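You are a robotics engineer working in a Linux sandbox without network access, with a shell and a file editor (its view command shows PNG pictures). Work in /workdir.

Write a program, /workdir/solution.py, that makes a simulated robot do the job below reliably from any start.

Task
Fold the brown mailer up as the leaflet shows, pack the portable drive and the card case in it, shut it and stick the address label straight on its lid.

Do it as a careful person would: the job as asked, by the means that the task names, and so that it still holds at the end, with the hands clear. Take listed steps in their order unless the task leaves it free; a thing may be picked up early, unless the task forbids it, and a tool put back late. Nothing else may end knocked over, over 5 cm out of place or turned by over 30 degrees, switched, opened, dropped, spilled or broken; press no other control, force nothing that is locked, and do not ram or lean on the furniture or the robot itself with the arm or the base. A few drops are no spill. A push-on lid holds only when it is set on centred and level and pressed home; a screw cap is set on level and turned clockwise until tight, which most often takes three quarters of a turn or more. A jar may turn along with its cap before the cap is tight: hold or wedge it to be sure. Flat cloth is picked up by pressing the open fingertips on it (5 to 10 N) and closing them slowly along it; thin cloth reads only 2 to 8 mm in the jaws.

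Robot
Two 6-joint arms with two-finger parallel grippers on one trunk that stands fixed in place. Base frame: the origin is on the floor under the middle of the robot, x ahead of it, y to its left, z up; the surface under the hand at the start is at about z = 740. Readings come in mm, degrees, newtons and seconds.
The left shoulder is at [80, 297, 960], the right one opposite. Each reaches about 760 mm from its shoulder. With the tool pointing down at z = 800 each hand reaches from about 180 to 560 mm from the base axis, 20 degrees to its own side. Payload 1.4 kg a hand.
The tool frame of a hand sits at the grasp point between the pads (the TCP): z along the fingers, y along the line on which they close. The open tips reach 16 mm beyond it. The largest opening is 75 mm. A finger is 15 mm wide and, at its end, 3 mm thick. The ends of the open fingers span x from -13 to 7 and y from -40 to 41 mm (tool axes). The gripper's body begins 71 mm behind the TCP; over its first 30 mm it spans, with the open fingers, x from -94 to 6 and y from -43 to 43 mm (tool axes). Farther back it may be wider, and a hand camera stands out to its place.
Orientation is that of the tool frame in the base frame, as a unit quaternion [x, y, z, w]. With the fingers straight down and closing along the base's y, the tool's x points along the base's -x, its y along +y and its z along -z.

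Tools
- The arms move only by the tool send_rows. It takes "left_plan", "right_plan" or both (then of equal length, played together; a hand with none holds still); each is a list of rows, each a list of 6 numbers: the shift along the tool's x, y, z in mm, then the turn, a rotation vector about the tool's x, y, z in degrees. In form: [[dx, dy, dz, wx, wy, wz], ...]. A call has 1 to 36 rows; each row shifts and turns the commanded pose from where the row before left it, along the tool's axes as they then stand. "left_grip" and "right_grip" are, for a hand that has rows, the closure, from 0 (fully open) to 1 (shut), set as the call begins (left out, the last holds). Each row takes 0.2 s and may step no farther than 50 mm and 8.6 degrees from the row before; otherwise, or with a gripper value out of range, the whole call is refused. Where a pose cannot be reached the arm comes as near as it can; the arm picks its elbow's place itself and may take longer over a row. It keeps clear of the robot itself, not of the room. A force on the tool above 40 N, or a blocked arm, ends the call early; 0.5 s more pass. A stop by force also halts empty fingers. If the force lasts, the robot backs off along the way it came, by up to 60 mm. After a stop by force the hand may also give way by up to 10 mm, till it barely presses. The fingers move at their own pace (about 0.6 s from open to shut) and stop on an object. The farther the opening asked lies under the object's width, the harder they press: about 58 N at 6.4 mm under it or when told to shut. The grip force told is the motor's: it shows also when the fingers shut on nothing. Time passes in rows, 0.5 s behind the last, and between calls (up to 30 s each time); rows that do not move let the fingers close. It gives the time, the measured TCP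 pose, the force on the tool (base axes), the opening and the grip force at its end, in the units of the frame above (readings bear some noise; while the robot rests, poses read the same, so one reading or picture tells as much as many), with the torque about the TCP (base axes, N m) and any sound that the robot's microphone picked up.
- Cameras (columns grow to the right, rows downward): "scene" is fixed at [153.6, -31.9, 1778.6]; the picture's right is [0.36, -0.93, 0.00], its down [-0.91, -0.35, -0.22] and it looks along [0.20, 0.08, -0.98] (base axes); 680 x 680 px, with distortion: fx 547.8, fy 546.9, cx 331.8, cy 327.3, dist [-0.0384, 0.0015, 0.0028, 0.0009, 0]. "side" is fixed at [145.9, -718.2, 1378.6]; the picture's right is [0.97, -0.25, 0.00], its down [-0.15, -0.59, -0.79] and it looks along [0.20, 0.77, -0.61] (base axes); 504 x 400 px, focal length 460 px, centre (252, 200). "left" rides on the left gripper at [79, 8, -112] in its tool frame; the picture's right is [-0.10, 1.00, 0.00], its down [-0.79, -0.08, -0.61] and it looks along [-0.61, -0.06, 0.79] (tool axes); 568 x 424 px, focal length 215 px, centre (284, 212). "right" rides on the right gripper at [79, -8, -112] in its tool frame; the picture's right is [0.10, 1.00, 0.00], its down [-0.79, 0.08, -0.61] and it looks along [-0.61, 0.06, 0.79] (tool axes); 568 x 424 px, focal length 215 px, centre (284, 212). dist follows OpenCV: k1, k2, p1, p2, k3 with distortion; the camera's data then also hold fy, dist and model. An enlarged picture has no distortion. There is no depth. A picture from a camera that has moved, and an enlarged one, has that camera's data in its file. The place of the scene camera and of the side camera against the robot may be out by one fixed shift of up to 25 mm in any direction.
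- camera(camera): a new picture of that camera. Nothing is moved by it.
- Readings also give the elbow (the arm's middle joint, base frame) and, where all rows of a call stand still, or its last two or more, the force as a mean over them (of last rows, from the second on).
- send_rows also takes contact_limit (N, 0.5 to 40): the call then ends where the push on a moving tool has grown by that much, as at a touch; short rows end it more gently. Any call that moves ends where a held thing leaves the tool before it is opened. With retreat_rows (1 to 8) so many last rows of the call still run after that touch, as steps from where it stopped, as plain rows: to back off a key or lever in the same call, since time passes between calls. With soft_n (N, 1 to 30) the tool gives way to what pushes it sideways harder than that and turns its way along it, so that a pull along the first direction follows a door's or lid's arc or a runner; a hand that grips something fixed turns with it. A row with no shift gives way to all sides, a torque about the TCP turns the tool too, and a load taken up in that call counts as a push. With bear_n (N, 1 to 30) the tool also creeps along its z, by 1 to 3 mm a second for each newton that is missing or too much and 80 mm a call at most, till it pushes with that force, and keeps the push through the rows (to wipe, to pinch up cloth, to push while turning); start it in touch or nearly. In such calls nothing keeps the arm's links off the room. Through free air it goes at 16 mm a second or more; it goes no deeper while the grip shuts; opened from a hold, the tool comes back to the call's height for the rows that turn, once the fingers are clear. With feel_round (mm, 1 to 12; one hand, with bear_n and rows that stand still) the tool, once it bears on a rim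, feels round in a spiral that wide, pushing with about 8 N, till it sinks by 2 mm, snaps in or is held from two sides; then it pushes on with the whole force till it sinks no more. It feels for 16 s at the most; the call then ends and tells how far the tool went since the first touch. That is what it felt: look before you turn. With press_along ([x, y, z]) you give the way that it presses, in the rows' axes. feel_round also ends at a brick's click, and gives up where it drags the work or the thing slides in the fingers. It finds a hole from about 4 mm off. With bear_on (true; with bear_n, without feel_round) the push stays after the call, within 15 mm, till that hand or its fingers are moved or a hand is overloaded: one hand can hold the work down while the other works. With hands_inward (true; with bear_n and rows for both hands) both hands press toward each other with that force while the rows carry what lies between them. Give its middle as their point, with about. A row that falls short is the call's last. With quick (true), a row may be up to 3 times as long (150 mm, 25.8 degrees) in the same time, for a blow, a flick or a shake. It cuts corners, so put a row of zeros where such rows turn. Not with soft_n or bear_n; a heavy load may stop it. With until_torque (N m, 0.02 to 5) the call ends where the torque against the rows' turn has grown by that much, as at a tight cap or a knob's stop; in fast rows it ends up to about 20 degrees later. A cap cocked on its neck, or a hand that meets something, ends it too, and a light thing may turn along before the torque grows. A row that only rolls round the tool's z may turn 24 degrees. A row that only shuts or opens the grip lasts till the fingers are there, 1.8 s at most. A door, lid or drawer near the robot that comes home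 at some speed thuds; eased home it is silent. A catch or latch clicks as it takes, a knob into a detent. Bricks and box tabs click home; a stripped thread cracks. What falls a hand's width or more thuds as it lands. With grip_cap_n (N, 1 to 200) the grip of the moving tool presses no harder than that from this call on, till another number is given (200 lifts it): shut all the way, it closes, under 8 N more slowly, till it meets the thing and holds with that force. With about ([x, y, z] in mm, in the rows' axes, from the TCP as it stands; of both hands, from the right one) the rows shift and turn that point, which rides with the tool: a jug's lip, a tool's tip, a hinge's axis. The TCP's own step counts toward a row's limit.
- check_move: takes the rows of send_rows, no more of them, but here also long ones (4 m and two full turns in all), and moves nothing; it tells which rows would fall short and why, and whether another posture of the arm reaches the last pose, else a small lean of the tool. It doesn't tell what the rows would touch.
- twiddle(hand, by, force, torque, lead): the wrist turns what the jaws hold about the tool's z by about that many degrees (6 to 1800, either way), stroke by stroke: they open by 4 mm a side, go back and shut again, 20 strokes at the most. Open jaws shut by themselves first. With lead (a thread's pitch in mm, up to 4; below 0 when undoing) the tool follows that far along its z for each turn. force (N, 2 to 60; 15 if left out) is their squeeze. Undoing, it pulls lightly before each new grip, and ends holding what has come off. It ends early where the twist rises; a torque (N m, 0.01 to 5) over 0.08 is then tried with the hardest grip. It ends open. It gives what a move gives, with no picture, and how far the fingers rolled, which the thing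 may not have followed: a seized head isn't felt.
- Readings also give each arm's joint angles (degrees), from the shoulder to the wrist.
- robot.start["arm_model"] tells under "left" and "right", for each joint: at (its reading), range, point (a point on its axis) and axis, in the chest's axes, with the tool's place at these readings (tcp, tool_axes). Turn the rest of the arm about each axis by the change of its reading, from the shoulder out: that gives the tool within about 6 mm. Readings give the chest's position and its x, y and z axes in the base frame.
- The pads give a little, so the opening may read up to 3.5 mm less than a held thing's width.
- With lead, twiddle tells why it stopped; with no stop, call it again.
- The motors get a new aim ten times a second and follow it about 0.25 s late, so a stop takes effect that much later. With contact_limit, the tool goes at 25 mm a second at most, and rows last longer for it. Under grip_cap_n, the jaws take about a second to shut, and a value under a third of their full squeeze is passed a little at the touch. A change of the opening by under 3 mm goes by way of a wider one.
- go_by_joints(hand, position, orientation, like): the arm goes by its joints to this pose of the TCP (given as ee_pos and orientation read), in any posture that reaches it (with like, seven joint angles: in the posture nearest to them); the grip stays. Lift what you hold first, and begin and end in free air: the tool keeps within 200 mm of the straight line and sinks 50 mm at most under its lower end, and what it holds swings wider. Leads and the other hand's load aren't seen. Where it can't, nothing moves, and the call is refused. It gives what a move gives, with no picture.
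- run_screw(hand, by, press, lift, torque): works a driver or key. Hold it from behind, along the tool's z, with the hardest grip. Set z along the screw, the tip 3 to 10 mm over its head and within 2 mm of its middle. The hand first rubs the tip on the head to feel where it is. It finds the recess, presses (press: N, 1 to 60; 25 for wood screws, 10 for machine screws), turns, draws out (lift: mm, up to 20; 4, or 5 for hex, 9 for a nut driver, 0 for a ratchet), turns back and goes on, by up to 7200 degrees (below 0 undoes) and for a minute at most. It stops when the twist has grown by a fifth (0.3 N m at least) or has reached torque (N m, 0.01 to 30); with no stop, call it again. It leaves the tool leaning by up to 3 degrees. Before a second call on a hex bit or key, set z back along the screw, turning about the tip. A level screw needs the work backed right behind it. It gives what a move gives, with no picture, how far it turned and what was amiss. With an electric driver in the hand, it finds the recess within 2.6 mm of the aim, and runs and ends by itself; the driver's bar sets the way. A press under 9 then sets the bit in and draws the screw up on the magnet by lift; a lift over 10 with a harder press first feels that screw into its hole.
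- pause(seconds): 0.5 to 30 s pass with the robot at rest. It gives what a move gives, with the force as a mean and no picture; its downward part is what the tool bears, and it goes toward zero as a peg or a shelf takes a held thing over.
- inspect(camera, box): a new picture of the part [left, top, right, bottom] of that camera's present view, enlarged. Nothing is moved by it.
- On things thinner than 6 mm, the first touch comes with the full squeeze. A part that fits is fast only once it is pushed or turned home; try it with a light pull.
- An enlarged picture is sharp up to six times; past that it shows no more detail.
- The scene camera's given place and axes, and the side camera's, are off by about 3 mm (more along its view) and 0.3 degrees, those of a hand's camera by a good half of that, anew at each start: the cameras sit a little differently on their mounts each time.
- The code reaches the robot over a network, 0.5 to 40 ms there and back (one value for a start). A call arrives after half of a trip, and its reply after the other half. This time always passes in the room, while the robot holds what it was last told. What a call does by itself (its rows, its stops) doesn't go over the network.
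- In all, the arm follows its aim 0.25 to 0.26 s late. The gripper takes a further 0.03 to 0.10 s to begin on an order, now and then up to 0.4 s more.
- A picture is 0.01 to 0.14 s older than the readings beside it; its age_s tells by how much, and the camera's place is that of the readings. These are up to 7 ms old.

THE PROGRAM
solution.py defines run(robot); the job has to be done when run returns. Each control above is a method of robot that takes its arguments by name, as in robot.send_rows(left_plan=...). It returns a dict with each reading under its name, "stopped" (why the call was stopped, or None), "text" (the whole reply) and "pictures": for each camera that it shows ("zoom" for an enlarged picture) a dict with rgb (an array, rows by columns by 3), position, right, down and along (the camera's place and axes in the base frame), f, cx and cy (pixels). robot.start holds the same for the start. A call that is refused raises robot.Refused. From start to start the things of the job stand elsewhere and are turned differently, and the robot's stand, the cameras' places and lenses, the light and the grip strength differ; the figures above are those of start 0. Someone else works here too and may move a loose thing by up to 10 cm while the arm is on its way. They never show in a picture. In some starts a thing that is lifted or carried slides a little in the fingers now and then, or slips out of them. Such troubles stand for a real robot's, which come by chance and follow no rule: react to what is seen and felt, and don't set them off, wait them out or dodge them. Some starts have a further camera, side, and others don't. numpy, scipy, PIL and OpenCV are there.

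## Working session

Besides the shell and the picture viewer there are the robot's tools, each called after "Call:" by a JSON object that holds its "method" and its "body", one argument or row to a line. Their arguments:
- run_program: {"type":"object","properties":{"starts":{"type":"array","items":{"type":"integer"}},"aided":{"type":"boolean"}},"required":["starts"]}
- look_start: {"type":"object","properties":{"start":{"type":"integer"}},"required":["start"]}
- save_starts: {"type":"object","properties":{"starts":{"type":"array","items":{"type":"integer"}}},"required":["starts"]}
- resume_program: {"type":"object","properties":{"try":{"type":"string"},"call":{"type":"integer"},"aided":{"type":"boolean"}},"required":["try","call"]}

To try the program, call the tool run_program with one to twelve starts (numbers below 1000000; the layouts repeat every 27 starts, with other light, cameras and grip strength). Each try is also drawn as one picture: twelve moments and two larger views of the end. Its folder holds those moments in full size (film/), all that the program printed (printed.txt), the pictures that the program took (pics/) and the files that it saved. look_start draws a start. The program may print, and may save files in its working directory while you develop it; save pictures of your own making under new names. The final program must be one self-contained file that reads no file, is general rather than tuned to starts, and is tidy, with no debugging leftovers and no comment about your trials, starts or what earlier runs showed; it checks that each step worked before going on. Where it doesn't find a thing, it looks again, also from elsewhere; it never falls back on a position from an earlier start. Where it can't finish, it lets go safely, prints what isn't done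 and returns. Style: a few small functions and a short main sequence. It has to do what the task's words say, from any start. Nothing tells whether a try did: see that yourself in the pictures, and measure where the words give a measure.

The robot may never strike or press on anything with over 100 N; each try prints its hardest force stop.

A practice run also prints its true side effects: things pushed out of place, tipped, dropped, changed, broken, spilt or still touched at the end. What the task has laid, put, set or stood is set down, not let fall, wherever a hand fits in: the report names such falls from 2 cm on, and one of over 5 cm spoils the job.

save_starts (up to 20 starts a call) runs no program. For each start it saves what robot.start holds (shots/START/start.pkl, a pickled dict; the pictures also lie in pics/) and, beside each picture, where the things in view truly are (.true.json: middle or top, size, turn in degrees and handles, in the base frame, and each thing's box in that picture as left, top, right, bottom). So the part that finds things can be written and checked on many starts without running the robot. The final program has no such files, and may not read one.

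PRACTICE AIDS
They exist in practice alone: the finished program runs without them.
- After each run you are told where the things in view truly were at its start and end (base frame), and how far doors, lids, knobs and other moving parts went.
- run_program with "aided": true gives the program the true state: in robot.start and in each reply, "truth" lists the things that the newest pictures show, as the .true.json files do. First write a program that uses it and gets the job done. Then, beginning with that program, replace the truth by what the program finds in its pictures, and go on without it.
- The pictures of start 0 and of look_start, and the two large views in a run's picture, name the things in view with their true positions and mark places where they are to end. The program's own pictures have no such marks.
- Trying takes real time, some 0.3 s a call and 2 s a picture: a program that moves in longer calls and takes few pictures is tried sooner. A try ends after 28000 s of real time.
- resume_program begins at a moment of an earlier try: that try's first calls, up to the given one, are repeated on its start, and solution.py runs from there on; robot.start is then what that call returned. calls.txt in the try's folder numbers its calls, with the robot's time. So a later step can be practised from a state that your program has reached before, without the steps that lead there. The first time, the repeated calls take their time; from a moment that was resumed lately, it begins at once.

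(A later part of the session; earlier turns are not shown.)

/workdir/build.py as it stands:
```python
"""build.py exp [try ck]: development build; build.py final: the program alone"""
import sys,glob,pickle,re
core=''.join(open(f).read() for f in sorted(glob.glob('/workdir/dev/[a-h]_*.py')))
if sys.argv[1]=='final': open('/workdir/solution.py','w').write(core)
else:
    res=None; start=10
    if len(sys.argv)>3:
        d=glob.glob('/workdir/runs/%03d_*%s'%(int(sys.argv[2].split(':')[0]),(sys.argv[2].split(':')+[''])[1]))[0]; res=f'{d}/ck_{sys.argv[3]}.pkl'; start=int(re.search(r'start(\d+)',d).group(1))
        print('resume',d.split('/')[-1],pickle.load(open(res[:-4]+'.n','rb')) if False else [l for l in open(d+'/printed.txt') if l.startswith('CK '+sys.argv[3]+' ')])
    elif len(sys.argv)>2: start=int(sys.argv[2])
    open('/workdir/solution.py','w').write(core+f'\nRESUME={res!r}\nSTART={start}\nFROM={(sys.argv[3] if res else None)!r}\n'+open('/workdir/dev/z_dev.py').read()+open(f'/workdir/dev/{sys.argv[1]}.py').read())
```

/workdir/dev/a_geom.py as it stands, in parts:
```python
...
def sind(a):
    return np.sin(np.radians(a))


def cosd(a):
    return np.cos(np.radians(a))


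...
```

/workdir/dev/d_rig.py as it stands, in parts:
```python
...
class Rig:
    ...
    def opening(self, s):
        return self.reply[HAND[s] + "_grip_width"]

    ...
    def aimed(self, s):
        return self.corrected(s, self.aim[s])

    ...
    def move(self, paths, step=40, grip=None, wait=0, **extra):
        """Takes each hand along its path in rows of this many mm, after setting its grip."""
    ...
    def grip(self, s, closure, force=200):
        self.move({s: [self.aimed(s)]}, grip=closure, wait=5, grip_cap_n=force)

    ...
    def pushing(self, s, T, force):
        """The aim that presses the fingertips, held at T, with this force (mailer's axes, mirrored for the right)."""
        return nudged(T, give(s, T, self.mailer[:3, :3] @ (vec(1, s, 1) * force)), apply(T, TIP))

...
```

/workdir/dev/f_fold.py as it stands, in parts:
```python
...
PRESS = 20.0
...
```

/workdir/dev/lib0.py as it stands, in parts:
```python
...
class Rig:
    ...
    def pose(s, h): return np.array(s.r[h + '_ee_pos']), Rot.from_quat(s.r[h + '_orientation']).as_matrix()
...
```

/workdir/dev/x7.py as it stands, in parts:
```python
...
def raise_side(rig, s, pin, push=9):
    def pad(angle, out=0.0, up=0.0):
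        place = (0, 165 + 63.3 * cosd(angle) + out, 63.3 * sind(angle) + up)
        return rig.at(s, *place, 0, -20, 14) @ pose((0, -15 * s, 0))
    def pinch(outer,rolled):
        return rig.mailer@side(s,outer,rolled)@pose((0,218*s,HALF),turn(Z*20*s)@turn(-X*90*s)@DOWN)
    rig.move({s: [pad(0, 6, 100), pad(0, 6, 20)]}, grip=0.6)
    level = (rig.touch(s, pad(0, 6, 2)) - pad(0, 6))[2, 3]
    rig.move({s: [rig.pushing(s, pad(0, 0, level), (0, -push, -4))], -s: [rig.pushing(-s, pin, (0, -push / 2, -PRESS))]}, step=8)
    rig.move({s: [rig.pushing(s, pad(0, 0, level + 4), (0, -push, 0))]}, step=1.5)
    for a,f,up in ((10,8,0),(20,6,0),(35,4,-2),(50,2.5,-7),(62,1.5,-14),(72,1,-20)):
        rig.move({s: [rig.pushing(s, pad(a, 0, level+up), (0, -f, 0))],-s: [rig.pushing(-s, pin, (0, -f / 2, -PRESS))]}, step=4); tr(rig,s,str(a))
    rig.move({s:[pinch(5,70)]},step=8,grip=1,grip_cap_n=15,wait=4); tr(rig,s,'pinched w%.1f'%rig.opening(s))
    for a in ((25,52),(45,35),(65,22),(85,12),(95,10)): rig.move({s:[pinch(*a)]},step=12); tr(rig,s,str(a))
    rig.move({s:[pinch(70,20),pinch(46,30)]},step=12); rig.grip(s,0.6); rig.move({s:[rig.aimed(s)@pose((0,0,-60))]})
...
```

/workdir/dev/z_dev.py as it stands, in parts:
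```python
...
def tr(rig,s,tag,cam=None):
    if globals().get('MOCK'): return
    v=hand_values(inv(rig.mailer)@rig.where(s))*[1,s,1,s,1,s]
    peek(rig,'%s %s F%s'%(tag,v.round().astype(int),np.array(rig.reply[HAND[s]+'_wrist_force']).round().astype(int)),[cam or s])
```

```bash
cd /workdir; cat dev/x3.py dev/x4.py dev/x5.py dev/x6.py; cat dev/design.py dev/mock.py; cat p.sh v.py
```

```text
def behind(rig,s,t,r,v,ly=45,n=0):
    return rig.pushing(s,rig.at(s,DEPTH+r*cosd(t),v,r*sind(t),0,min(t/5-8,8),ly),(-n*sind(t),0,n*cosd(t)))
def run(robot):
    rig=load_rig(robot); s=1
    pin=hold_down(rig,-s,-95,30,-90,0,15,force=16)
    pinch_wing(rig,s)
    carry_wing(rig,s,(10,0,36,20),(30,0,33,10),(62,0,30,-10)); tr(rig,s,'tip','side')
    carry_wing(rig,s,(45,0,32,4),(28,0,35,16),step=20); let_up(rig,-s,pin)
    carry_wing(rig,s,(14,0,36,16),(0,3,38,16),step=20)
    rig.look([-s,'scene'],moved=8,bent=['front','back','lid',('wing',s)],guesses=({'front':25,'back':3,('wing',s):36},)); ck(rig,'tipped')
    pin=hold_down(rig,-s,0,50,-90,-18,25,force=18)
    UP=((0,15,34,15),(0,30,32,8),(0,45,28,-2),(0,60,22,-15),(0,75,12,-27),(0,90,0,-37),(0,105,-10,-38))
    carry_wing(rig,s,*UP); tr(rig,s,'up','side')
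    carry_wing(rig,s,(0,85,0,-35),(0,65,5,-22),(0,50,10,-10),step=20); leave_wing(rig,s); let_up(rig,-s,pin)
    rig.look([s,-s,'scene'],bent=['back','lid',('wing',s)],guesses=({'back':45,('wing',s):10},)); ck(rig,'back1')
    pin=hold_down(rig,-s,0,185,-90,0,35,grip=0)
    rig.move({s:[behind(rig,s,22,135,190,57),behind(rig,s,22,135,68,57)]},grip=1); tr(rig,s,'under','side')
    for w in ((50,128,68,55),(70,114,66,50),(90,98,65,45),(105,80,63,45),(120,62,62,45,3),(135,52,60,42,5),(150,52,60,40,9),(165,52,60,38,12),(175,52,60,38,12)):
        rig.move({s:[behind(rig,s,*w)]},step=8); tr(rig,s,str(w[0]),'side')
    rig.move({s:[behind(rig,s,t,r,60) for t,r in ((150,52),(120,55),(90,65),(60,75))]},step=10); rig.move({s:[behind(rig,s,60,75,200)]})
    let_up(rig,-s,pin)
    rig.look([s,-s,'scene'],bent=['back','lid',('back ear',1),('back ear',-1)],guesses=({'back':82},)); ck(rig,'back2')
    peek(rig,'end',['sidez'])
def run(robot):
    rig=load_rig(robot); s=1
    pin=hold_down(rig,-s,-10,80,-120,-20,40,force=16)
    UP=((0,15,34,15),(0,30,32,8),(0,45,28,-2),(0,60,22,-15),(0,75,12,-27),(0,90,0,-37),(0,105,-10,-38))
    carry_wing(rig,s,*UP); tr(rig,s,'up','side')
    carry_wing(rig,s,(0,85,0,-35),(0,65,5,-22),(0,50,10,-10),step=20); let_up(rig,-s,pin); tr(rig,s,'relaxed','side'); ck(rig,'relaxed')
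    pin=hold_down(rig,-s,0,195,-90,0,35,grip=0)
    carry_wing(rig,s,(0,65,5,-22),(0,85,0,-35))
    for st in ((0,105,-10,-38),(0,120,-15,-38),(0,135,-22,-38),(0,150,-30,-40),(0,160,-30,-34)):
        carry_wing(rig,s,st); tr(rig,s,str(st[1]),'side')
    ck(rig,'over')
    carry_wing(rig,s,(0,150,-30,-40),(0,135,-22,-38),(0,120,-15,-38),(0,105,-10,-38),(0,90,0,-38),(0,78,5,-30),step=20); tr(rig,s,'back','side')
    leave_wing(rig,s); let_up(rig,-s,pin)
    rig.look([s,-s,'scene'],moved=8,bent=['back','lid',('wing',s)],guesses=({'back':72,('wing',s):0},)); ck(rig,'back2')
    peek(rig,'end',['sidez'])
def push_front(rig,s,pin):
    def finger(q,force=0):
        lean=np.clip(q-100,-25,8); face=min(lean+98,q)
        tip=vec(-DEPTH-62*cosd(q),-75,62*sind(q)+HALF)+13*vec(cosd(max(lean+98,q)),0,-sind(max(lean+98,q)))-3.5*vec(sind(q),0,cosd(q))
        return rig.pushing(s,rig.at(s,*tip,-90,lean,33),force*vec(sind(q),0,cosd(q))-2*Z*(q>70)*(force>0))
    rig.move({s:[rig.at(s,-140,-75,90,-90,-20,33),rig.at(s,-135,-75,13,-90,-25,33)]},grip=1); tr(rig,s,'before',-s)
    for q,f in ((25,0),(45,4),(60,5),(75,5),(90,5),(110,6),(130,6),(150,8),(170,11),(178,14)):
        rig.move({s:[finger(q,f)]},step=8); tr(rig,s,str(q),'side')
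    rig.move({s:[finger(q,f) for q,f in ((160,5),(140,4),(120,2),(100,1),(75,0))]},step=12)
    go(rig,s,(-95,-75,55,-90,-20,33),(-90,0,120,-90,-15,20))
EARS={'front ear':((-18,60,-25,25),(0,60,-25,25),(30,60,-20,25),(60,60,-12,28),(90,60,0,28),(120,60,10,25),(150,62,18,15),(172,62,20,10)),
 'back ear':((-18,0,8,45),(0,0,8,45),(30,0,0,48),(60,-5,-16,48),(90,-15,-30,40),(120,-15,-36,30),(150,-15,-42,20),(172,-15,-44,10))}
def push_ear(rig,s,name):
    sg=1 if name=='back ear' else -1
    def finger(e,*lean):
        T=folded({**rig.angles,(name,s):e})[name,s]
        tip=apply(T,(sg*(DEPTH+17),s*(EAR+44),HALF-4))*[1,s,1]
        return rig.pushing(s,rig.at(s,*tip,*lean),T[:3,2]*[1,s,1]*(2.0 if e>0 else 0))
    way=[finger(*w) for w in EARS[name]]
    rig.move({s:[raised(pose(rig.mailer[:3,1]*40*s)@way[0],80),way[0]]},grip=1); tr(rig,s,'before')
    for w,T in zip(EARS[name][1:],way[1:]):
        rig.move({s:[T]},step=8); tr(rig,s,str(w[0]))
    rig.move({s:way[-2:2:-1]+[raised(pose(rig.mailer[:3,1]*30*s)@way[3],80)]},step=15)
def run(robot):
    rig=load_rig(robot); s=1
    go(rig,s,READY,grip=1)
    pin=hold_down(rig,-s,0,178,-90,0,37,grip=0)
    push_front(rig,s,pin)
    rig.look([s,'scene'],moved=5,bent=['front'],guesses=({'front':80},)); ck(rig,'front')
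    push_ear(rig,s,'front ear')
    rig.look([s,'scene'],bent=['front',('front ear',s)],guesses=({('front ear',s):80},)); ck(rig,'fe')
    go(rig,s,READY)
    push_ear(rig,s,'back ear')
    rig.look([s,'scene'],bent=['back',('back ear',s)],guesses=({('back ear',s):80},)); ck(rig,'be')
    peek(rig,'end',['sidez'])
BACK_EAR=((-18,17,0,5,45),(0,17,0,5,45),(30,17,0,0,48),(60,17,-5,-16,48),(90,16,-15,-30,40),(120,13,-15,-34,30),(145,10,-15,-38,20),(162,9,-15,-40,12))
def push_back_ear(rig,s):
    def finger(e,h,*lean):
        T=folded({**rig.angles,('back ear',s):e})['back ear',s]
        tip=apply(T,(DEPTH+h,s*(EAR+44),HALF-4))*[1,s,1]
        return rig.at(s,*tip,*lean)
    way=[finger(*w) for w in BACK_EAR]
    rig.move({s:[raised(pose(rig.mailer[:3,1]*50*s)@way[0],50),way[0]]},grip=1)
    for w,T in zip(BACK_EAR[1:],way[1:]):
        rig.move({s:[T]},step=8)
        if w[0]>80: tr(rig,s,str(w[0]))
    rig.move({s:way[-2:2:-1]+[raised(pose(rig.mailer[:3,1]*30*s)@way[3],60)]},step=15)
def turn_front_ear(rig,s):
    def pinch(e):
        return rig.mailer@folded({**rig.angles,('front ear',s):e})['front ear',s]@pose((-DEPTH-46,s*(EAR+42),HALF),np.array([[0,0,1],[-s,0,0],[0,-s,0.]]))
    way={e:pinch(e) for e in (0,28,55,82,110,135,162)}
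    T=pose(way[0][:3,3],way[28][:3,:3])
    rig.move({s:[raised(T,70),T]},grip=0.55,step=25); tr(rig,s,'astride')
    rig.move({s:[way[28]]},step=10); rig.grip(s,1,force=12); tr(rig,s,'pinched')
    for e in (55,82,110,135,162):
        rig.move({s:[way[e]]},step=12)
        if e>100: tr(rig,s,str(e))
    rig.move({s:[way[e] for e in (135,110,82)]},step=12); rig.grip(s,0.75); rig.move({s:[raised(way[82],70)]})
def roll(rig,s):
    def finger(outer,th,w,ly,push=0):
        T=folded({('outer',s):outer,('top',s):th/2,('inner',s):th/2})['inner',s]
        p=apply(T,(0,s*216,HALF-2.5))*[1,s,1]
        return rig.pushing(s,rig.at(s,*p,0,-25,ly),T[:3,2]*[1,s,1]*push)@pose((0,s*(w/2+1.25),0))
    T=finger(14,0,0,54)
    rig.move({s:[raised(pose(rig.mailer[:3,1]*45*s)@T,70),pose(rig.mailer[:3,1]*40*s)@T,T]},grip=1); tr(rig,s,'under','side')
    for a in ((22,0,0,54),(45,0,0,48),(70,0,0,35),(88,0,0,20)): rig.move({s:[finger(*a)]},step=10)
    tr(rig,s,'up','sidez'); ck(rig,'up')
    for a in ((88,0,35,18),(90,0,70,15),(94,15,70,15,3),(94,30,70,15,3),(94,45,70,15,3),(94,60,70,15,3),(93,75,68,15,3),(92,90,62,12,3),(90,105,57,10),(90,120,52,8),(90,135,44,5),(90,150,34,3),(90,165,22,1),(90,180,10,0)):
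        rig.move({s:[finger(*a)]},step=10,grip=1-a[2]/75,grip_cap_n=200); tr(rig,s,str(a[1]),'sidez' if a[1]%30 else s)
    rig.grip(s,1); tr(rig,s,'squeezed'); ck(rig,'squeezed')
    rig.grip(s,0.6); rig.move({s:[rig.aimed(s)@pose((0,0,-90))]})
def run(robot):
    rig=load_rig(robot); s=1
    go(rig,s,READY)
    push_back_ear(rig,s)
    rig.look([s,'scene'],bent=['back',('back ear',s)],guesses=({('back ear',s):80},)); ck(rig,'be')
    go(rig,s,READY)
    turn_front_ear(rig,s)
    rig.move({-s:[raised(rig.aimed(-s),15),raised(rig.aimed(-s),80)]},step=15)
    rig.look([s,'scene'],bent=['front',('front ear',s)],guesses=({('front ear',s):80},)); ck(rig,'fe')
    go(rig,s,READY); go(rig,-s,(-30,150,130,0,-25,25))
    pin=hold_down(rig,-s,0,45,0,-28,25)
    scoop(rig,s,pin,0,WIDTH,228.3,-20,12)
    rig.look([s,'scene'],bent=[('outer',s)],guesses=({('outer',s):22},{})); ck(rig,'scooped')
    roll(rig,s)
    rig.look([s,'scene'],bent=['front','back'],guesses=({('outer',s):90,('top',s):90,('inner',s):90,('front ear',s):90,('back ear',s):90,'front':85,'back':85},)); ck(rig,'rolled')
    peek(rig,'end',['sidez'])
import glob
for f in sorted(glob.glob('/workdir/dev/[a-h]_*.py'))+['/workdir/dev/util.py']: exec(open(f).read())
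from scipy.spatial import ConvexHull
def surface(part,sp):
    H=ConvexHull(part+np.random.default_rng(0).normal(0,1e-3,part.shape)); out=[]
    for a,b,c in part[H.simplices]:
        n=int(max(np.linalg.norm(a-b),np.linalg.norm(a-c),np.linalg.norm(b-c))/sp)+1
        out+=[a+(b-a)*i/n+(c-a)*j/n for i in range(n+1) for j in range(n+1-i)]
    out=np.array(out); _,k=np.unique((out/sp).round(),axis=0,return_index=True); return out[k]
_c={}
def hand_cloud(s,w):
    if (s,w) not in _c:
        T=hand(400,0,800); P=[apply(inv(T),p) for p in arm_parts(s,T,w)[:8]]
        _c[s,w]=np.vstack([surface(p,sp) for p,sp in zip(P,(4,9,4,9,12,16,10,9))])
    return _c[s,w]
_L=[(i,surface(p,14)) for i,p in LINKS[1:]]
def link_cloud(s,T):
    F=joint_frames(s,T); return np.vstack([apply(F[i],c) for i,c in _L])
FIELD={}
for n,p in PANELS.items():
    m=np.ones((900,900),np.uint8); cv2.fillPoly(m,[(p[3][:,:2]+400).round().astype(np.int32)],0); FIELD[n]=cv2.distanceTransform(m,cv2.DIST_L2,5)
def panel_dist(P,angles,names=None):
    poses=folded(angles); out={}
    for n in names or PANELS:
        q=apply(inv(poses[n]),P); i=np.clip(q[...,:2]+400.5,0,899).astype(int)
        out[n]=np.hypot(FIELD[n][i[...,1],i[...,0]],q[...,2]-HALF)-HALF
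    return out
def clearance(s,T,B,angles,w=0,tip=20):
    """clearances of the hand (tool pose T, world) apart from its last `tip` mm"""
    C=hand_cloud(s,w); C=C[C[:,2]<16-tip]; P=apply(T,C); Q=apply(inv(B),P)
    d={k:v.min() for k,v in panel_dist(Q,angles).items()}; d['table']=Q[:,2].min()
    L=apply(inv(B),link_cloud(s,T)); k,v=min(((k,v.min()) for k,v in panel_dist(L,angles).items()),key=lambda kv:kv[1]); d['arm:'+nm(k)]=v
    d['slab']=np.linalg.norm(np.maximum(P-[150,400,897],0),axis=1).min()
    return d
def render(B,angles,hands,eye,look,f=700,size=(480,400),extra=()):
    z=unit(vec(*look)-eye); x=unit(np.cross(z,Z)); R=np.stack([x,np.cross(z,x),z],1); Ci=inv(B@pose(eye,R))
    W,H=size; im=np.full((H,W,3),235,np.uint8); zb=np.full((H,W),1e9); tris=[]
    poses=folded(angles)
    for n,p in PANELS.items(): tris.append((apply(B@poses[n],p[3]),(60,130,190)))
    parts=[(p,(90,90,90) if s>0 else (130,90,70)) for s,T,w in hands for p in arm_parts(s,T,w)]+[(p,(60,60,200)) for p in extra]
    for p,col in parts:
        for t in p[ConvexHull(p+np.random.default_rng(0).normal(0,1e-3,p.shape)).simplices]: tris.append((t,col))
    yy,xx=np.mgrid[:H,:W]; ray=np.stack([(xx-W/2)/f,(yy-H/2)/f,xx*0+1],-1)
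    for t,col in tris:
        q=apply(Ci,t)
        if q[:,2].min()<30: continue
        n=unit(np.cross(q,np.roll(q,-1,0)).sum(0)); px=(q[:,:2]/q[:,2:]*f+[W/2,H/2]).astype(np.int32)
        m=np.zeros((H,W),np.uint8); cv2.fillPoly(m,[px],1)
        if len(t)>3: cv2.polylines(m,[px],True,2)
        k=m>0; d=(n@q[0])/(ray[k]@n+1e-9); d=np.clip(d,q[:,2].min(),q[:,2].max()); ok=d<zb[k]; idx=tuple(a[ok] for a in np.nonzero(k))
        zb[idx]=d[ok]; im[idx]=np.clip(np.array(col)*(0.6+0.7*abs(n@unit(vec(.3,.6,.7))))*np.where(m[idx]==2,0.4,1)[:,None],0,255)
    return im
def search(s,B,way,w=0,tip=20,alist=range(-150,91,15),leanmax=60,want=12,prefer=None,other=None,ignore=()):
    """way: list of (tip xyz, angles); Viterbi over orientations"""
    O=np.array([(a,lx,ly) for a in alist for lx in range(-60,61,10) for ly in range(-60,61,10) if np.hypot(lx,ly)<=leanmax],float)
    R=np.array([hand(0,0,0,s*a,lx,s*ly) for a,lx,ly in O]); C=hand_cloud(s,w); C=C[C[:,2]<16-tip][::3]; costs=[]
    for k,(p,ang) in enumerate(way):
        T=R.copy(); T[:,:3,3]+=vec(*p)*[1,s,1]; room=joint_room(s,B@T); ok=room>3
        Q=C@T[ok,:3,:3].transpose(0,2,1)+T[ok,None,:3,3]
        d=np.min([v.min(1) for n,v in panel_dist(Q,ang).items() if n not in ignore]+[Q[...,2].min(1)],0)
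        Lq=np.array([apply(inv(B),link_cloud(s,t)[::7]) for t in B@T[ok]]); d=np.minimum(d,np.min([v.min(1) for v in panel_dist(Lq,ang).values()],0)-6)
        P=apply(B,Q); d=np.minimum(d,np.linalg.norm(np.maximum(P-[150,400,897],0),axis=2).min(1)-10)
        if other is not None:
            from scipy.spatial import cKDTree
            d=np.minimum(d,cKDTree(other).query(P[:,::3],distance_upper_bound=40)[0].min(1)-10)
        c=np.full(len(O),1e4); c[ok]=np.maximum(want-d,0)**2*2+np.maximum(15-room[ok],0)**2*.5+np.hypot(O[ok,1],O[ok,2])*.05+(d<0)*200
        if prefer: c+=prefer(k,O)
        costs.append(c)
    D=((O[:,None]-O[None])**2).sum(2)*0.01; tot=costs[0]; back=[]
    for c in costs[1:]: M=tot[None]+D; back.append(M.argmin(1)); tot=c+M.min(1)
    i=[tot.argmin()]
    for b in back[::-1]: i.append(b[i[-1]])
    res=[np.r_[p,O[j]] for (p,_),j in zip(way,i[::-1])]
    show(s,B,res,[a for _,a in way],w,tip); return res
def mh(s,v): return hand(*(np.array(v,float)*[1,s,1,s,1,s]))
def nm(k): return k if isinstance(k,str) else ''.join(w[0] for w in k[0].split())+('L' if k[1]>0 else 'R')
def show(s,B,vals,angs,w=0,tip=20):
    for v,ang in zip(vals,angs):
        T=B@mh(s,v); d=clearance(s,T,B,ang,w,tip); k=sorted(d,key=d.get)[:3]
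        print(np.round(v).astype(int),'room %.0f'%joint_room(s,[T])[0],joints_for(s,T[None])[0].round().astype(int),' '.join('%s %.0f'%(nm(n),d[n]) for n in k))
from scipy.spatial import cKDTree
def body(s,T,w=0): return np.vstack([apply(T,hand_cloud(s,w)[::2]),link_cloud(s,T)[::2]])
def best_pins(s,B,work,angs,places,heads=(-120,-90,-60,-30,0,30,60),lxs=(-30,-15,0,15),lys=(0,15,30,45),w=0,n=8,ww=0):
    """pins for hand s against the other hand's poses (world)"""
    tree=cKDTree(np.vstack([body(-s,T,ww) for T in work])); out=[]
    for p,a,lx,ly in product(places,heads,lxs,lys):
        T=B@mh(s,(*p,a,lx,ly)); r=room(s,[T])[0]
        if r<8: continue
        c=min((min(clearance(s,T,B,ang,w,tip=35).items(),key=lambda kv:kv[1])[::-1] for ang in angs),key=lambda c:c[0])
        if c[0]<8: continue
        d=tree.query(body(s,T,w),distance_upper_bound=80)[0].min()
        out.append((round(min(d,c[0]*1.5,80)),round(min(d,80)),round(c[0]),nm(c[1]),round(r),p,a,lx,ly))
    for o in sorted(out,reverse=True)[:n]: print(o)
"""kinematic dry run of solution.py: catches python errors, joint limits and near misses"""
import sys,pickle,numpy as np,os,copy
src=open('/workdir/solution.py').read(); G={}; os.makedirs('/tmp/mock',exist_ok=True); os.chdir('/tmp/mock'); exec(compile(src,'solution.py','exec'),G); globals().update({k:v for k,v in G.items() if not k.startswith('__')})
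exec(open('/workdir/dev/util.py').read())
class Mock:
    class Refused(Exception): pass
    def __init__(m):
        m.start=pickle.load(open(f'/workdir/shots/{START}/start.pkl','rb')); m.start['truth']=list(shot_truth(START)[1].values())
        m.r=dict(pickle.load(open(RESUME,'rb'))['reply'] if RESUME else m.start); m.r['text']=''; m.r.pop('pictures',None); m.t=0
        m.T={s:pose(m.r[h+'_ee_pos'],Rotation.from_quat(m.r[h+'_orientation']).as_matrix()) for s,h in HAND.items()}; m.n=0
    def out(m):
        for s,h in HAND.items(): m.r[h+'_ee_pos']=m.T[s][:3,3].tolist(); m.r[h+'_orientation']=Rotation.from_matrix(m.T[s][:3,:3]).as_quat().tolist()
        return dict(m.r)
    def send_rows(m,**k):
        from scipy.spatial import cKDTree
        n=max(len(v) for a,v in k.items() if a.endswith('plan')); assert n<=36; m.t+=n*.2+.5; m.n+=1; worst={}
        for i in range(n):
            for s,h in HAND.items():
                if h+'_grip' in k: m.r[h+'_grip_width']=75*(1-k[h+'_grip'])
                if h+'_plan' in k:
                    r=np.array(k[h+'_plan'][i]); assert np.linalg.norm(r[:3])<=50 and np.linalg.norm(r[3:])<=8.6,r
                    m.T[s]=m.T[s]@pose(r[:3],turn(r[3:]))
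            C={s:cloud(s,m.T[s],m.r[HAND[s]+'_grip_width']) for s in HAND}
            d={'hands':cKDTree(C[1]).query(C[-1],distance_upper_bound=60)[0].min()}
            for s in HAND:
                P=C[s][:NH[s]]; d['slab'+HAND[s][0]]=np.linalg.norm(np.maximum(np.c_[P[:,0]-150,abs(P[:,1])-400,P[:,2]-897],0),axis=1).min(); d['room'+HAND[s][0]]=joint_room(s,[m.T[s]])[0]*2
                far=np.linalg.norm(P-m.T[s][:3,3],axis=1)>60; d['table'+HAND[s][0]]=P[far,2].min()-740
            for a,v in d.items(): worst[a]=min(worst.get(a,1e9),v)
        bad={a:round(v) for a,v in worst.items() if v<14}
        if bad: print('  NEAR',sys._getframe(3).f_code.co_name,sys._getframe(3).f_lineno,bad)
        return m.out()
    def camera(m,camera): m.n+=1; return {'pictures':{camera:m.start['pictures'].get(camera,m.start['pictures']['scene'])},'text':''}
    def inspect(m,camera,box): m.n+=1; return {'pictures':{'zoom':m.start['pictures']['scene']},'text':''}
    def pause(m,seconds): m.t+=seconds; return m.out()
d=open('/workdir/dev/design.py').read(); exec(d[d.index('from scipy.spatial import ConvexHull'):d.index('FIELD={}')]); NH={}
def cloud(s,T,w):
    P=apply(T,hand_cloud(s,int(round(w/15))*15)[::4]); NH[s]=len(P); F=joint_frames(s,T)
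    return np.vstack([P,link_cloud(s,T)[::3]])
def fake_look(rig,cameras,*a,guesses=({},),**k): rig.angles.update(guesses[0]); rig.views=[]; return 1.0
G['Rig'].touch=lambda rig,s,T,*a,**k:(rig.move({s:[T]}),T)[1]; G['Rig'].look=fake_look; G['peek']=lambda *a,**k:None; G['say']=lambda *a,**k:None; G['MOCK']=True
m=Mock(); G['run'](m); print('mock ok: %.0f s, %d calls'%(m.t,m.n))
#!/bin/bash
# p.sh RUN[:start] from to
r=${1%%:*}; s=""; [[ $1 == *:* ]] && s=${1##*:}
cat runs/$(printf %03d $r)_start*$s/printed.txt | sed 's/box \[[^]]*\]//; s/ [A-Za-z]*=-\?[0-9]*\/?//g; s/  */ /g' | sed -n "${2:-1},${3:-200}p" | cut -c1-${4:-190}
"""v.py run pattern cols scale: montage of a run's saved pictures"""
import sys,glob,cv2,numpy as np
d=sorted(glob.glob('/workdir/runs/%03d_*%s'%(int(sys.argv[1].split(':')[0]),(sys.argv[1].split(':')+[''])[1])))[0]
fs=sum([sorted(glob.glob(d+'/'+p+'.jpg')) for p in sys.argv[2].split(',')],[]); cols=int(sys.argv[3]); W=int(sys.argv[4]); ims=[]
for f in fs:
    i=cv2.imread(f); i=cv2.resize(i,None,fx=W/i.shape[1],fy=W/i.shape[1],interpolation=cv2.INTER_AREA); cv2.putText(i,f.split('/')[-1][:-4],(3,14),0,0.45,(0,255,255),1); ims.append(i)
rows=[ims[k:k+cols] for k in range(0,len(ims),cols)]
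M=np.vstack([np.hstack([np.pad(i,((0,max(j.shape[0] for j in r)-i.shape[0]),(0,0),(0,0))) for i in r]+[np.zeros((max(j.shape[0] for j in r),W*(cols-len(r)),3),np.uint8)]) for r in rows])
cv2.imwrite('/workdir/m.png',M)
```

```bash
cd /workdir; python3 v.py 48 'r*' 5 380; ls runs/048_start10
```

```text
calls.txt
ck_raised.pkl
film
film.png
o190_1.jpg
o190_scene.jpg
o227_1.jpg
o227_scene.jpg
pics
printed.txt
r190_1.jpg
r190_scene.jpg
r200_1.jpg
r202_1.jpg
r204_1.jpg
r206_1.jpg
r208_1.jpg
r210_1.jpg
r212_1.jpg
r214_1.jpg
r216_1.jpg
r218_1.jpg
r220_1.jpg
r222_1.jpg
r227_1.jpg
r227_scene.jpg
solution.py
```

View /workdir/m.png

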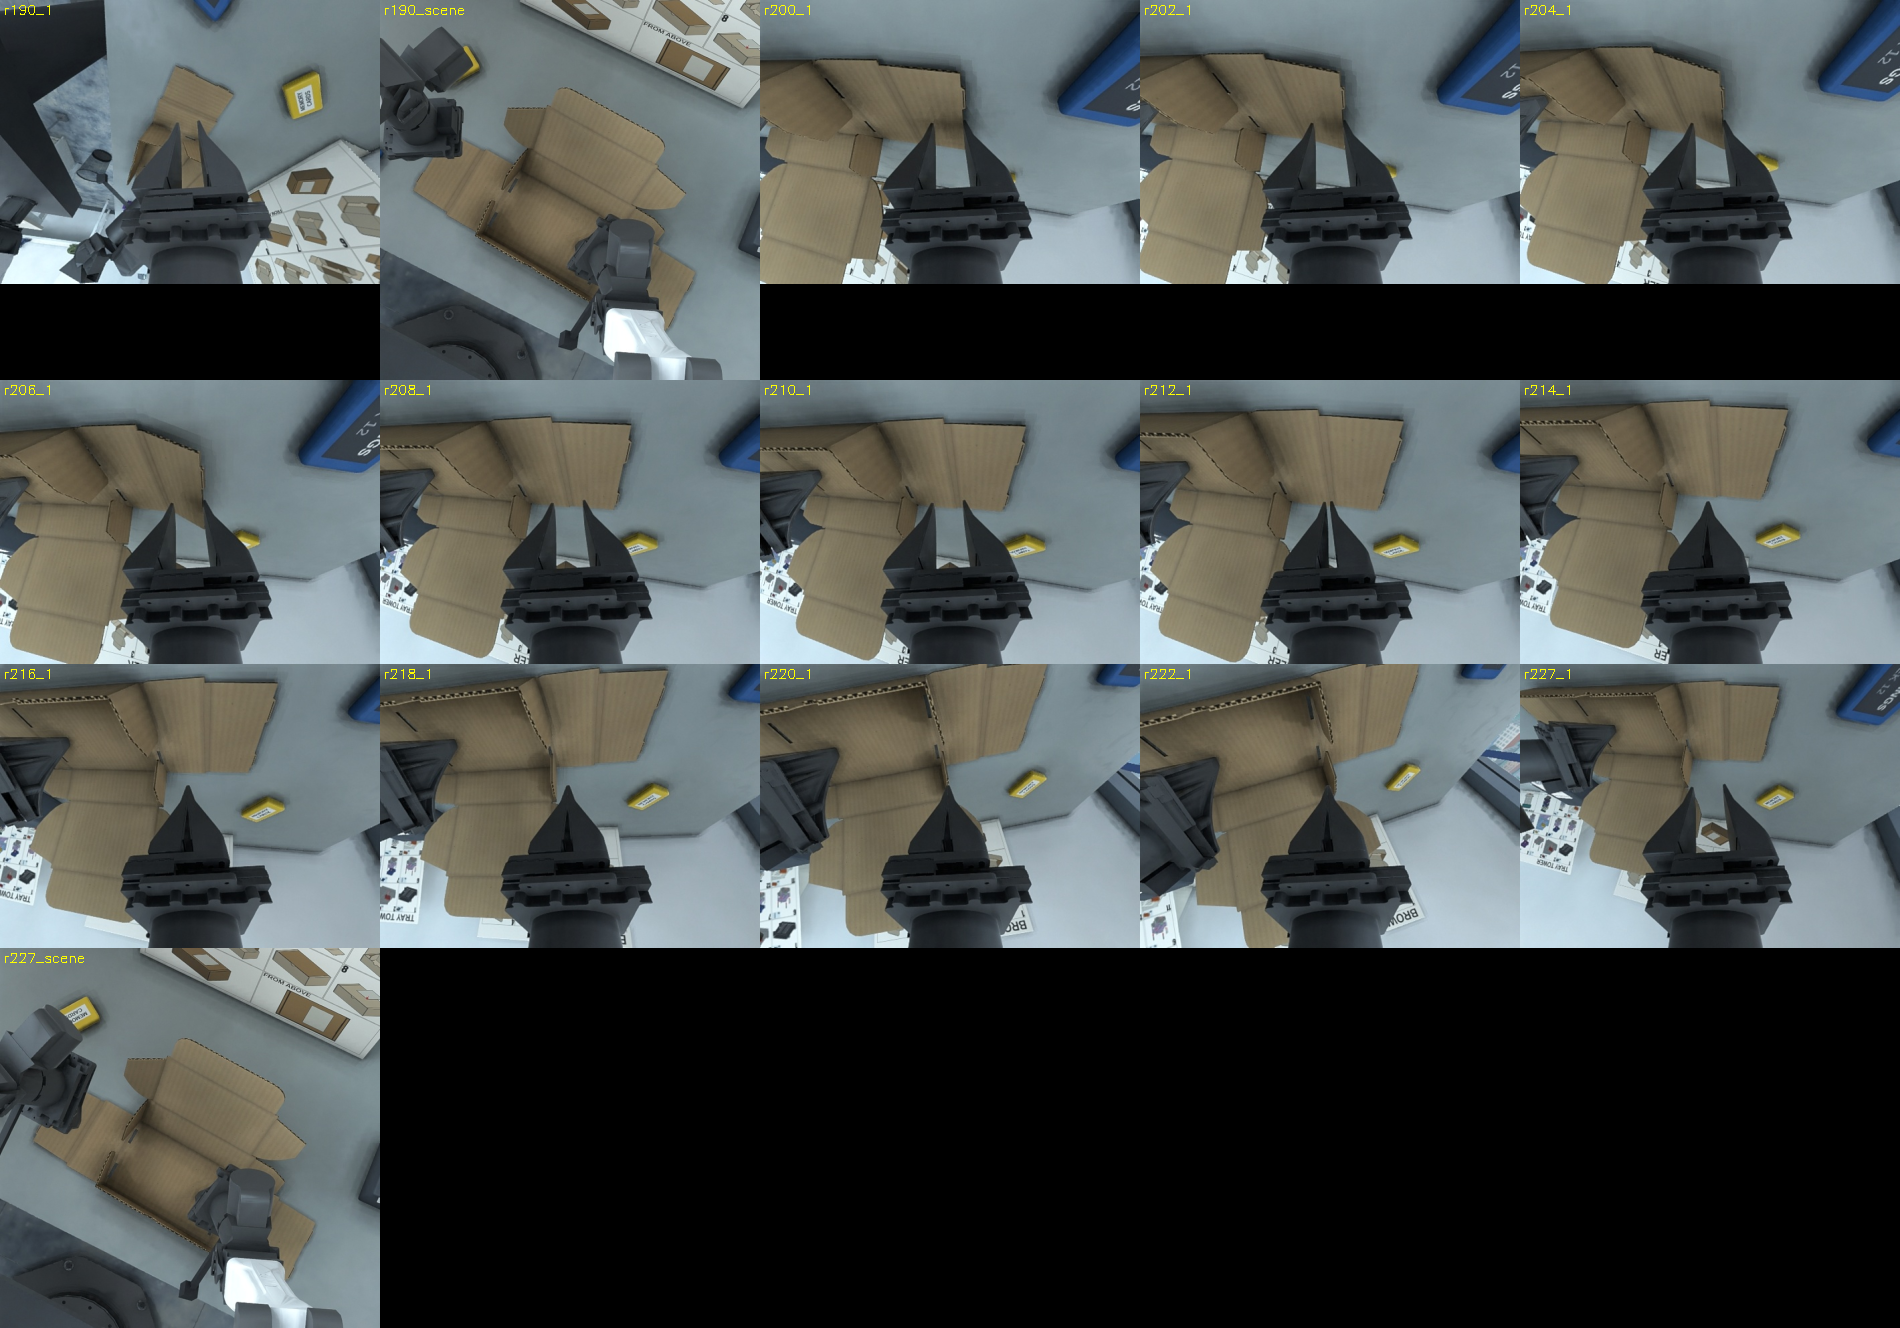

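```bash
cd /workdir; python3 - <<'E'
s=open('dev/x7.py').read()
s=s.replace("for a,f,up in ((10,8,0),(20,6,0),(35,4,-2),(50,2.5,-7),(62,1.5,-14),(72,1,-20)):","for a,f,up in ((10,9,0),(20,9,0),(27,9,0),(32,9,-8),(50,4,-20),(62,2,-20),(72,1,-20)):")
open('dev/x7.py','w').write(s)
E
python3 build.py x7 45 fe; python3 dev/mock.py
```

```text
resume 045_start10 ['CK fe 178\n']
CK raised 203
CK squeezed 217
CK rolled 219
mock ok: 53 s, 41 calls
```

Call:
{"method": "resume_program", "body": {
  "try": "045_start10",
  "call": 178,
  "aided": true
}}

```text
start 10: the program ran to its end; ended at 250 s after 51 calls; force stops 0; side effects: rp box is still touched; picture: runs/049_start10/film.png
truly, at the start (base frame, mm): brown mailer middle [397.0, -44.0, 741.0], turned -90.0 degrees; portable drive middle [362.0, 283.0, 749.0], turned -15.0 degrees; brown mailer inside top [401.0, -44.0, 743.0], turned -90.0 degrees; card case middle [584.0, 210.0, 748.0], turned 147.0 degrees; address label middle [527.0, -394.0, 815.0], turned -88.0 degrees; brown mailer right front ear middle [304.0, -166.0, 741.0], turned to -0.0 degrees (shut 90.0, open 0.0); brown mailer front wall middle [304.0, -44.0, 741.0], turned to 0.0 degrees (shut 90.0, open 0.0); brown mailer right outer wall middle [396.0, -174.0, 741.0], turned to 0.0 degrees (shut 90.0, open 0.0); brown mailer right wall top middle [396.0, -209.0, 741.0], turned to 0.0 degrees (shut 90.0, open 0.0); brown mailer right inner wall middle [395.0, -243.0, 741.0], turned to 0.0 degrees (shut 90.0, open 0.0); brown mailer right back ear middle [488.0, -167.0, 741.0], turned to 0.0 degrees (shut 90.0, open 0.0); brown mailer back wall middle [490.0, -45.0, 741.0], turned to -0.0 degrees (shut 90.0,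 open 0.0); brown mailer left front ear middle [306.0, 79.0, 741.0], turned to -0.0 degrees (shut 90.0, open 0.0); brown mailer left outer wall middle [397.0, 86.0, 741.0], turned to 0.0 degrees (shut 90.0, open 0.0); brown mailer left wall top middle [397.0, 121.0, 741.0], turned to 0.0 degrees (shut 90.0, open 0.0); brown mailer right lid wing middle [581.0, -156.0, 741.0], turned to 0.0 degrees (shut 90.0, open 0.0)
truly, at the end (base frame, mm): brown mailer middle [408.0, -58.0, 741.0], turned -94.0 degrees; portable drive middle [362.0, 283.0, 749.0], turned -15.0 degrees; brown mailer inside top [412.0, -58.0, 743.0], turned -94.0 degrees; card case middle [584.0, 210.0, 748.0], turned 147.0 degrees; address label middle [527.0, -394.0, 815.0], turned -88.0 degrees; brown mailer right outer wall middle [399.0, -188.0, 742.0], turned to 0.0 degrees (shut 90.0, open 0.0); brown mailer front wall middle [341.0, -54.0, 772.0], turned to 79.5 degrees (shut 90.0, open 0.0); brown mailer right front ear middle [332.0, -176.0, 771.0], turned to -1.0 degrees (shut 90.0, open 0.0); brown mailer back wall middle [482.0, -63.0, 770.0], turned to 65.2 degrees (shut 90.0, open 0.0); brown mailer right back ear middle [474.0, -185.0, 769.0], turned to -0.6 degrees (shut 90.0, open 0.0); brown mailer right wall top middle [397.0, -222.0, 742.0], turned to -0.1 degrees (shut 90.0, open 0.0); brown mailer left front ear middle [374.0, 43.0, 776.0], turned to 82.4 degrees (shut 90.0, open 0.0); brown mailer left lid wing middle [514.0, 44.0, 859.0], turned to 21.3 degrees (shut 90.0, open 0.0); brown mailer right inner wall middle [395.0, -257.0, 742.0], turned to 0.2 degrees (shut 90.0, open 0.0); brown mailer left back ear middle [463.0, 36.0, 780.0], turned to 84.8 degrees (shut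 90.0, open 0.0); brown mailer left wall top middle [418.0, 107.0, 742.0], turned to -0.9 degrees (shut 90.0, open 0.0)
truly, parts that move: brown mailer right front ear turns from 90 (shut) to 0 (open) degrees: -0 at the start, -1.1 to -0 on the way, -1 at the end; brown mailer front wall turns from 90 (shut) to 0 (open) degrees: 0 at the start, 0 to 79.5 on the way, 79.5 at the end; brown mailer right outer wall turns from 90 (shut) to 0 (open) degrees: 0 at the start, 0 to 0 on the way, 0 at the end; brown mailer right wall top turns from 90 (shut) to 0 (open) degrees: 0 at the start, -0.1 to 0 on the way, -0.1 at the end; brown mailer right inner wall turns from 90 (shut) to 0 (open) degrees: 0 at the start, 0 to 0.2 on the way, 0.2 at the end; brown mailer right back ear turns from 90 (shut) to 0 (open) degrees: 0 at the start, -0.6 to 0 on the way, -0.6 at the end; brown mailer back wall turns from 90 (shut) to 0 (open) degrees: -0 at the start, -0 to 65.2 on the way, 65.2 at the end; brown mailer left front ear turns from 90 (shut) to 0 (open) degrees: -0 at the start, -0 to 82.4 on the way, 82.4 at the end
190 look[1, 'scene'] q0.91 box[406 -58  -4] true 407 -58 741 -4 t0 front=80/80 back=65/65 lid=6/6 feL=80/82 beL=85/? wL=21/?
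200 10 [ -1 210  14   1 -20  14] F[ 0  8 -1]  true 407 -58 741 -4 t0 feL=80/82
202 20 [ -2 208  23   0 -20  14] F[1 7 0]  true 407 -58 741 -4 t0 tL=1/7 iL=1/7
204 27 [ -2 206  30   1 -20  14] F[ 0 10  0]  true 407 -58 741 -4 t0 tL=7/10 iL=7/10
206 32 [ -1 206  27   1 -20  13] F[-1 13  3]  true 407 -58 741 -4 t0 
208 50 [ -2 206  28   0 -20  10] F[0 9 2]  true 407 -58 741 -4 t0 
210 62 [ -1 202  35   0 -20   8] F[-1  9  2]  true 407 -58 741 -4 t0 tL=10/14 iL=10/14
212 72 [ -1 199  39  -1 -20   7] F[ 1 10  4]  true 407 -58 741 -4 t0 iL=14/19
214 pinched w0.0 [  0 198  39   2 -20   8] F[-1  0  0]  true 407 -58 741 -4 t0 tL=14/-1 iL=19/4
216 (25, 52) [  4 167  66   2 -20  13] F[ 0  0 -1]  true 407 -58 741 -4 t0 
218 (45, 35) [  4 152  86   1 -20  10] F[-1  0 -1]  true 407 -58 741 -4 t0 
220 (65, 22) [  4 127  99   0 -20   3] F[-3  1  1]  true 407 -58 741 -4 t0 
222 (85, 12) [  4  99 105  -1 -20  -6] F[-1  1  1]  true 408 -58 741 -4 t0 
224 (95, 10) [  5  82 103  -3 -20 -14] F[-2  2  0]  true 408 -58 741 -4 t0 
229 look[1, 'scene'] q0.90 box[406 -58  -4] true 408 -58 741 -4 t0 front=80/80 back=65/65 lid=6/? feL=82/82 beL=85/85 wL=21/21 iL=4/?
CK raised 229
```

```bash
cd /workdir; python3 - <<'E'
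s=open('dev/x7.py').read()
a=s.index("    for a,f,up in"); b=s.index("def roll")
s=s[:a]+'''    def press(a): return (0,-push*cosd(a)-1.5*sind(a),-push*sind(a)+1.5*cosd(a))
    for way in ((10,20,30),(40,50),(60,),(70,),(80,)):
        rig.move({s: [rig.pushing(s, pad(a, 0, level), press(a)) for a in way]}, step=3.5); tr(rig,s,str(way[-1]))
    rig.move({s:[pad(70),pad(55,15),pad(45,35,30)],-s: [rig.pushing(-s, pin, -PRESS*Z)]},step=12); tr(rig,s,'released')
    T=pinch(0,45)@pose((0,-7*s,0))
    rig.move({s:[T@pose((0,0,-45))]}); rig.move({s:[T]},step=10); tr(rig,s,'astride'); rig.grip(s,1,force=15); tr(rig,s,'pinched w%.1f'%rig.opening(s))
    for a in ((20,38),(45,25),(65,18),(85,12),(100,10)): rig.move({s:[pinch(*a)]},step=12); tr(rig,s,str(a))
    rig.move({s:[pinch(70,20),pinch(48,30)]},step=12); rig.grip(s,0.6); rig.move({s:[rig.aimed(s)@pose((0,0,-60))]})
'''+s[b:]
open('dev/x7.py','w').write(s)
E
python3 build.py x7 45 fe; python3 dev/mock.py
```

```text
resume 045_start10 ['CK fe 178\n']
CK raised 204
CK squeezed 218
CK rolled 220
mock ok: 59 s, 42 calls
```

Call:
{"method": "resume_program", "body": {
  "try": "045_start10",
  "call": 178,
  "aided": true
}}

```text
start 10: the program ran to its end; ended at 255 s after 53 calls; force stops 0; side effects: rp box is still touched; picture: runs/050_start10/film.png
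truly, at the start (base frame, mm): brown mailer middle [397.0, -44.0, 741.0], turned -90.0 degrees; portable drive middle [362.0, 283.0, 749.0], turned -15.0 degrees; brown mailer inside top [401.0, -44.0, 743.0], turned -90.0 degrees; card case middle [584.0, 210.0, 748.0], turned 147.0 degrees; address label middle [527.0, -394.0, 815.0], turned -88.0 degrees; brown mailer right front ear middle [304.0, -166.0, 741.0], turned to -0.0 degrees (shut 90.0, open 0.0); brown mailer front wall middle [304.0, -44.0, 741.0], turned to 0.0 degrees (shut 90.0, open 0.0); brown mailer right outer wall middle [396.0, -174.0, 741.0], turned to 0.0 degrees (shut 90.0, open 0.0); brown mailer right wall top middle [396.0, -209.0, 741.0], turned to 0.0 degrees (shut 90.0, open 0.0); brown mailer right inner wall middle [395.0, -243.0, 741.0], turned to 0.0 degrees (shut 90.0, open 0.0); brown mailer right back ear middle [488.0, -167.0, 741.0], turned to 0.0 degrees (shut 90.0, open 0.0); brown mailer back wall middle [490.0, -45.0, 741.0], turned to -0.0 degrees (shut 90.0, open 0.0); brown mailer left front ear middle [306.0, 79.0, 741.0], turned to -0.0 degrees (shut 90.0, open 0.0); brown mailer left outer wall middle [397.0, 86.0, 741.0], turned to 0.0 degrees (shut 90.0, open 0.0); brown mailer left wall top middle [397.0, 121.0, 741.0], turned to 0.0 degrees (shut 90.0, open 0.0); brown mailer right lid wing middle [581.0, -156.0, 741.0], turned to 0.0 degrees (shut 90.0, open 0.0)
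truly, at the end (base frame, mm): brown mailer middle [409.0, -57.0, 741.0], turned -94.0 degrees; portable drive middle [362.0, 283.0, 749.0], turned -15.0 degrees; brown mailer inside top [413.0, -57.0, 743.0], turned -94.0 degrees; card case middle [584.0, 210.0, 748.0], turned 147.0 degrees; address label middle [527.0, -394.0, 815.0], turned -88.0 degrees; brown mailer right outer wall middle [401.0, -186.0, 742.0], turned to 0.1 degrees (shut 90.0, open 0.0); brown mailer front wall middle [342.0, -52.0, 772.0], turned to 79.4 degrees (shut 90.0, open 0.0); brown mailer right front ear middle [334.0, -174.0, 771.0], turned to -1.0 degrees (shut 90.0, open 0.0); brown mailer back wall middle [484.0, -61.0, 770.0], turned to 65.2 degrees (shut 90.0, open 0.0); brown mailer right back ear middle [475.0, -183.0, 769.0], turned to -0.6 degrees (shut 90.0, open 0.0); brown mailer right wall top middle [398.0, -221.0, 742.0], turned to -0.1 degrees (shut 90.0, open 0.0); brown mailer left lid wing middle [516.0, 46.0, 859.0], turned to 21.3 degrees (shut 90.0, open 0.0); brown mailer left front ear middle [375.0, 44.0, 776.0], turned to 82.4 degrees (shut 90.0, open 0.0); brown mailer right inner wall middle [396.0, -255.0, 742.0], turned to 0.2 degrees (shut 90.0, open 0.0); brown mailer left back ear middle [465.0, 38.0, 780.0], turned to 84.7 degrees (shut 90.0, open 0.0); brown mailer left wall top middle [420.0, 108.0, 742.0], turned to -1.3 degrees (shut 90.0, open 0.0)
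truly, parts that move: brown mailer right front ear turns from 90 (shut) to 0 (open) degrees: -0 at the start, -1.1 to -0 on the way, -1 at the end; brown mailer front wall turns from 90 (shut) to 0 (open) degrees: 0 at the start, 0 to 79.5 on the way, 79.4 at the end; brown mailer right outer wall turns from 90 (shut) to 0 (open) degrees: 0 at the start, 0 to 0.1 on the way, 0.1 at the end; brown mailer right wall top turns from 90 (shut) to 0 (open) degrees: 0 at the start, -0.1 to 0 on the way, -0.1 at the end; brown mailer right inner wall turns from 90 (shut) to 0 (open) degrees: 0 at the start, 0 to 0.2 on the way, 0.2 at the end; brown mailer right back ear turns from 90 (shut) to 0 (open) degrees: 0 at the start, -0.6 to 0 on the way, -0.6 at the end; brown mailer back wall turns from 90 (shut) to 0 (open) degrees: -0 at the start, -0 to 65.2 on the way, 65.2 at the end; brown mailer left front ear turns from 90 (shut) to 0 (open) degrees: -0 at the start, -0 to 82.4 on the way, 82.4 at the end
191 look[1, 'scene'] q0.91 box[408 -57  -4] true 409 -56 741 -4 t0 front=80/80 back=65/65 lid=6/6 feL=80/82 beL=85/? wL=21/?
201 30 [ -2 205  32   0 -20  13] F[-1  8  2]  true 409 -57 741 -4 t0 feL=80/82 tL=-0/12 iL=-0/12
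203 50 [ -7 175  52   1 -19  18] F[0 0 0]  true 409 -57 741 -4 t0 tL=12/-1 iL=12/2
205 60 [ -9 169  58   0 -18  17] F[0 1 0]  true 409 -57 741 -4 t0 
207 70 [-10 165  60   0 -18  16] F[-1  0 -1]  true 409 -57 741 -4 t0 
209 80 [-10 159  62   0 -18  15] F[-1  0  1]  true 409 -57 741 -4 t0 
211 released [ -2 230  77   0 -20  14] F[ 1 -1  0]  true 409 -57 741 -4 t0 
214 astride [  3 187  33   8 -22  43] F[-2  2  0]  true 409 -57 741 -4 t0 
216 pinched w0.0 [  4 188  32   8 -22  43] F[0 0 0]  true 409 -57 741 -4 t0 
218 (20, 38) [  4 181  56   6 -21  31] F[ 0  0 -2]  true 409 -57 741 -4 t0 
220 (45, 25) [  4 158  83   3 -20  19] F[-1 -1  0]  true 409 -57 741 -4 t0 
222 (65, 18) [  5 131  99   1 -20   7] F[-2  1  1]  true 409 -57 741 -4 t0 
224 (85, 12) [  3  99 105  -1 -20  -7] F[-3  1  0]  true 409 -57 741 -4 t0 
226 (100, 10) [  3  73 103  -4 -20 -19] F[-3  4 -1]  true 409 -57 741 -4 t0 
231 look[1, 'scene'] q0.90 box[408 -57  -3] true 409 -57 741 -4 t0 front=80/79 back=65/65 lid=6/? feL=82/82 beL=85/85 wL=21/21
CK raised 231
```

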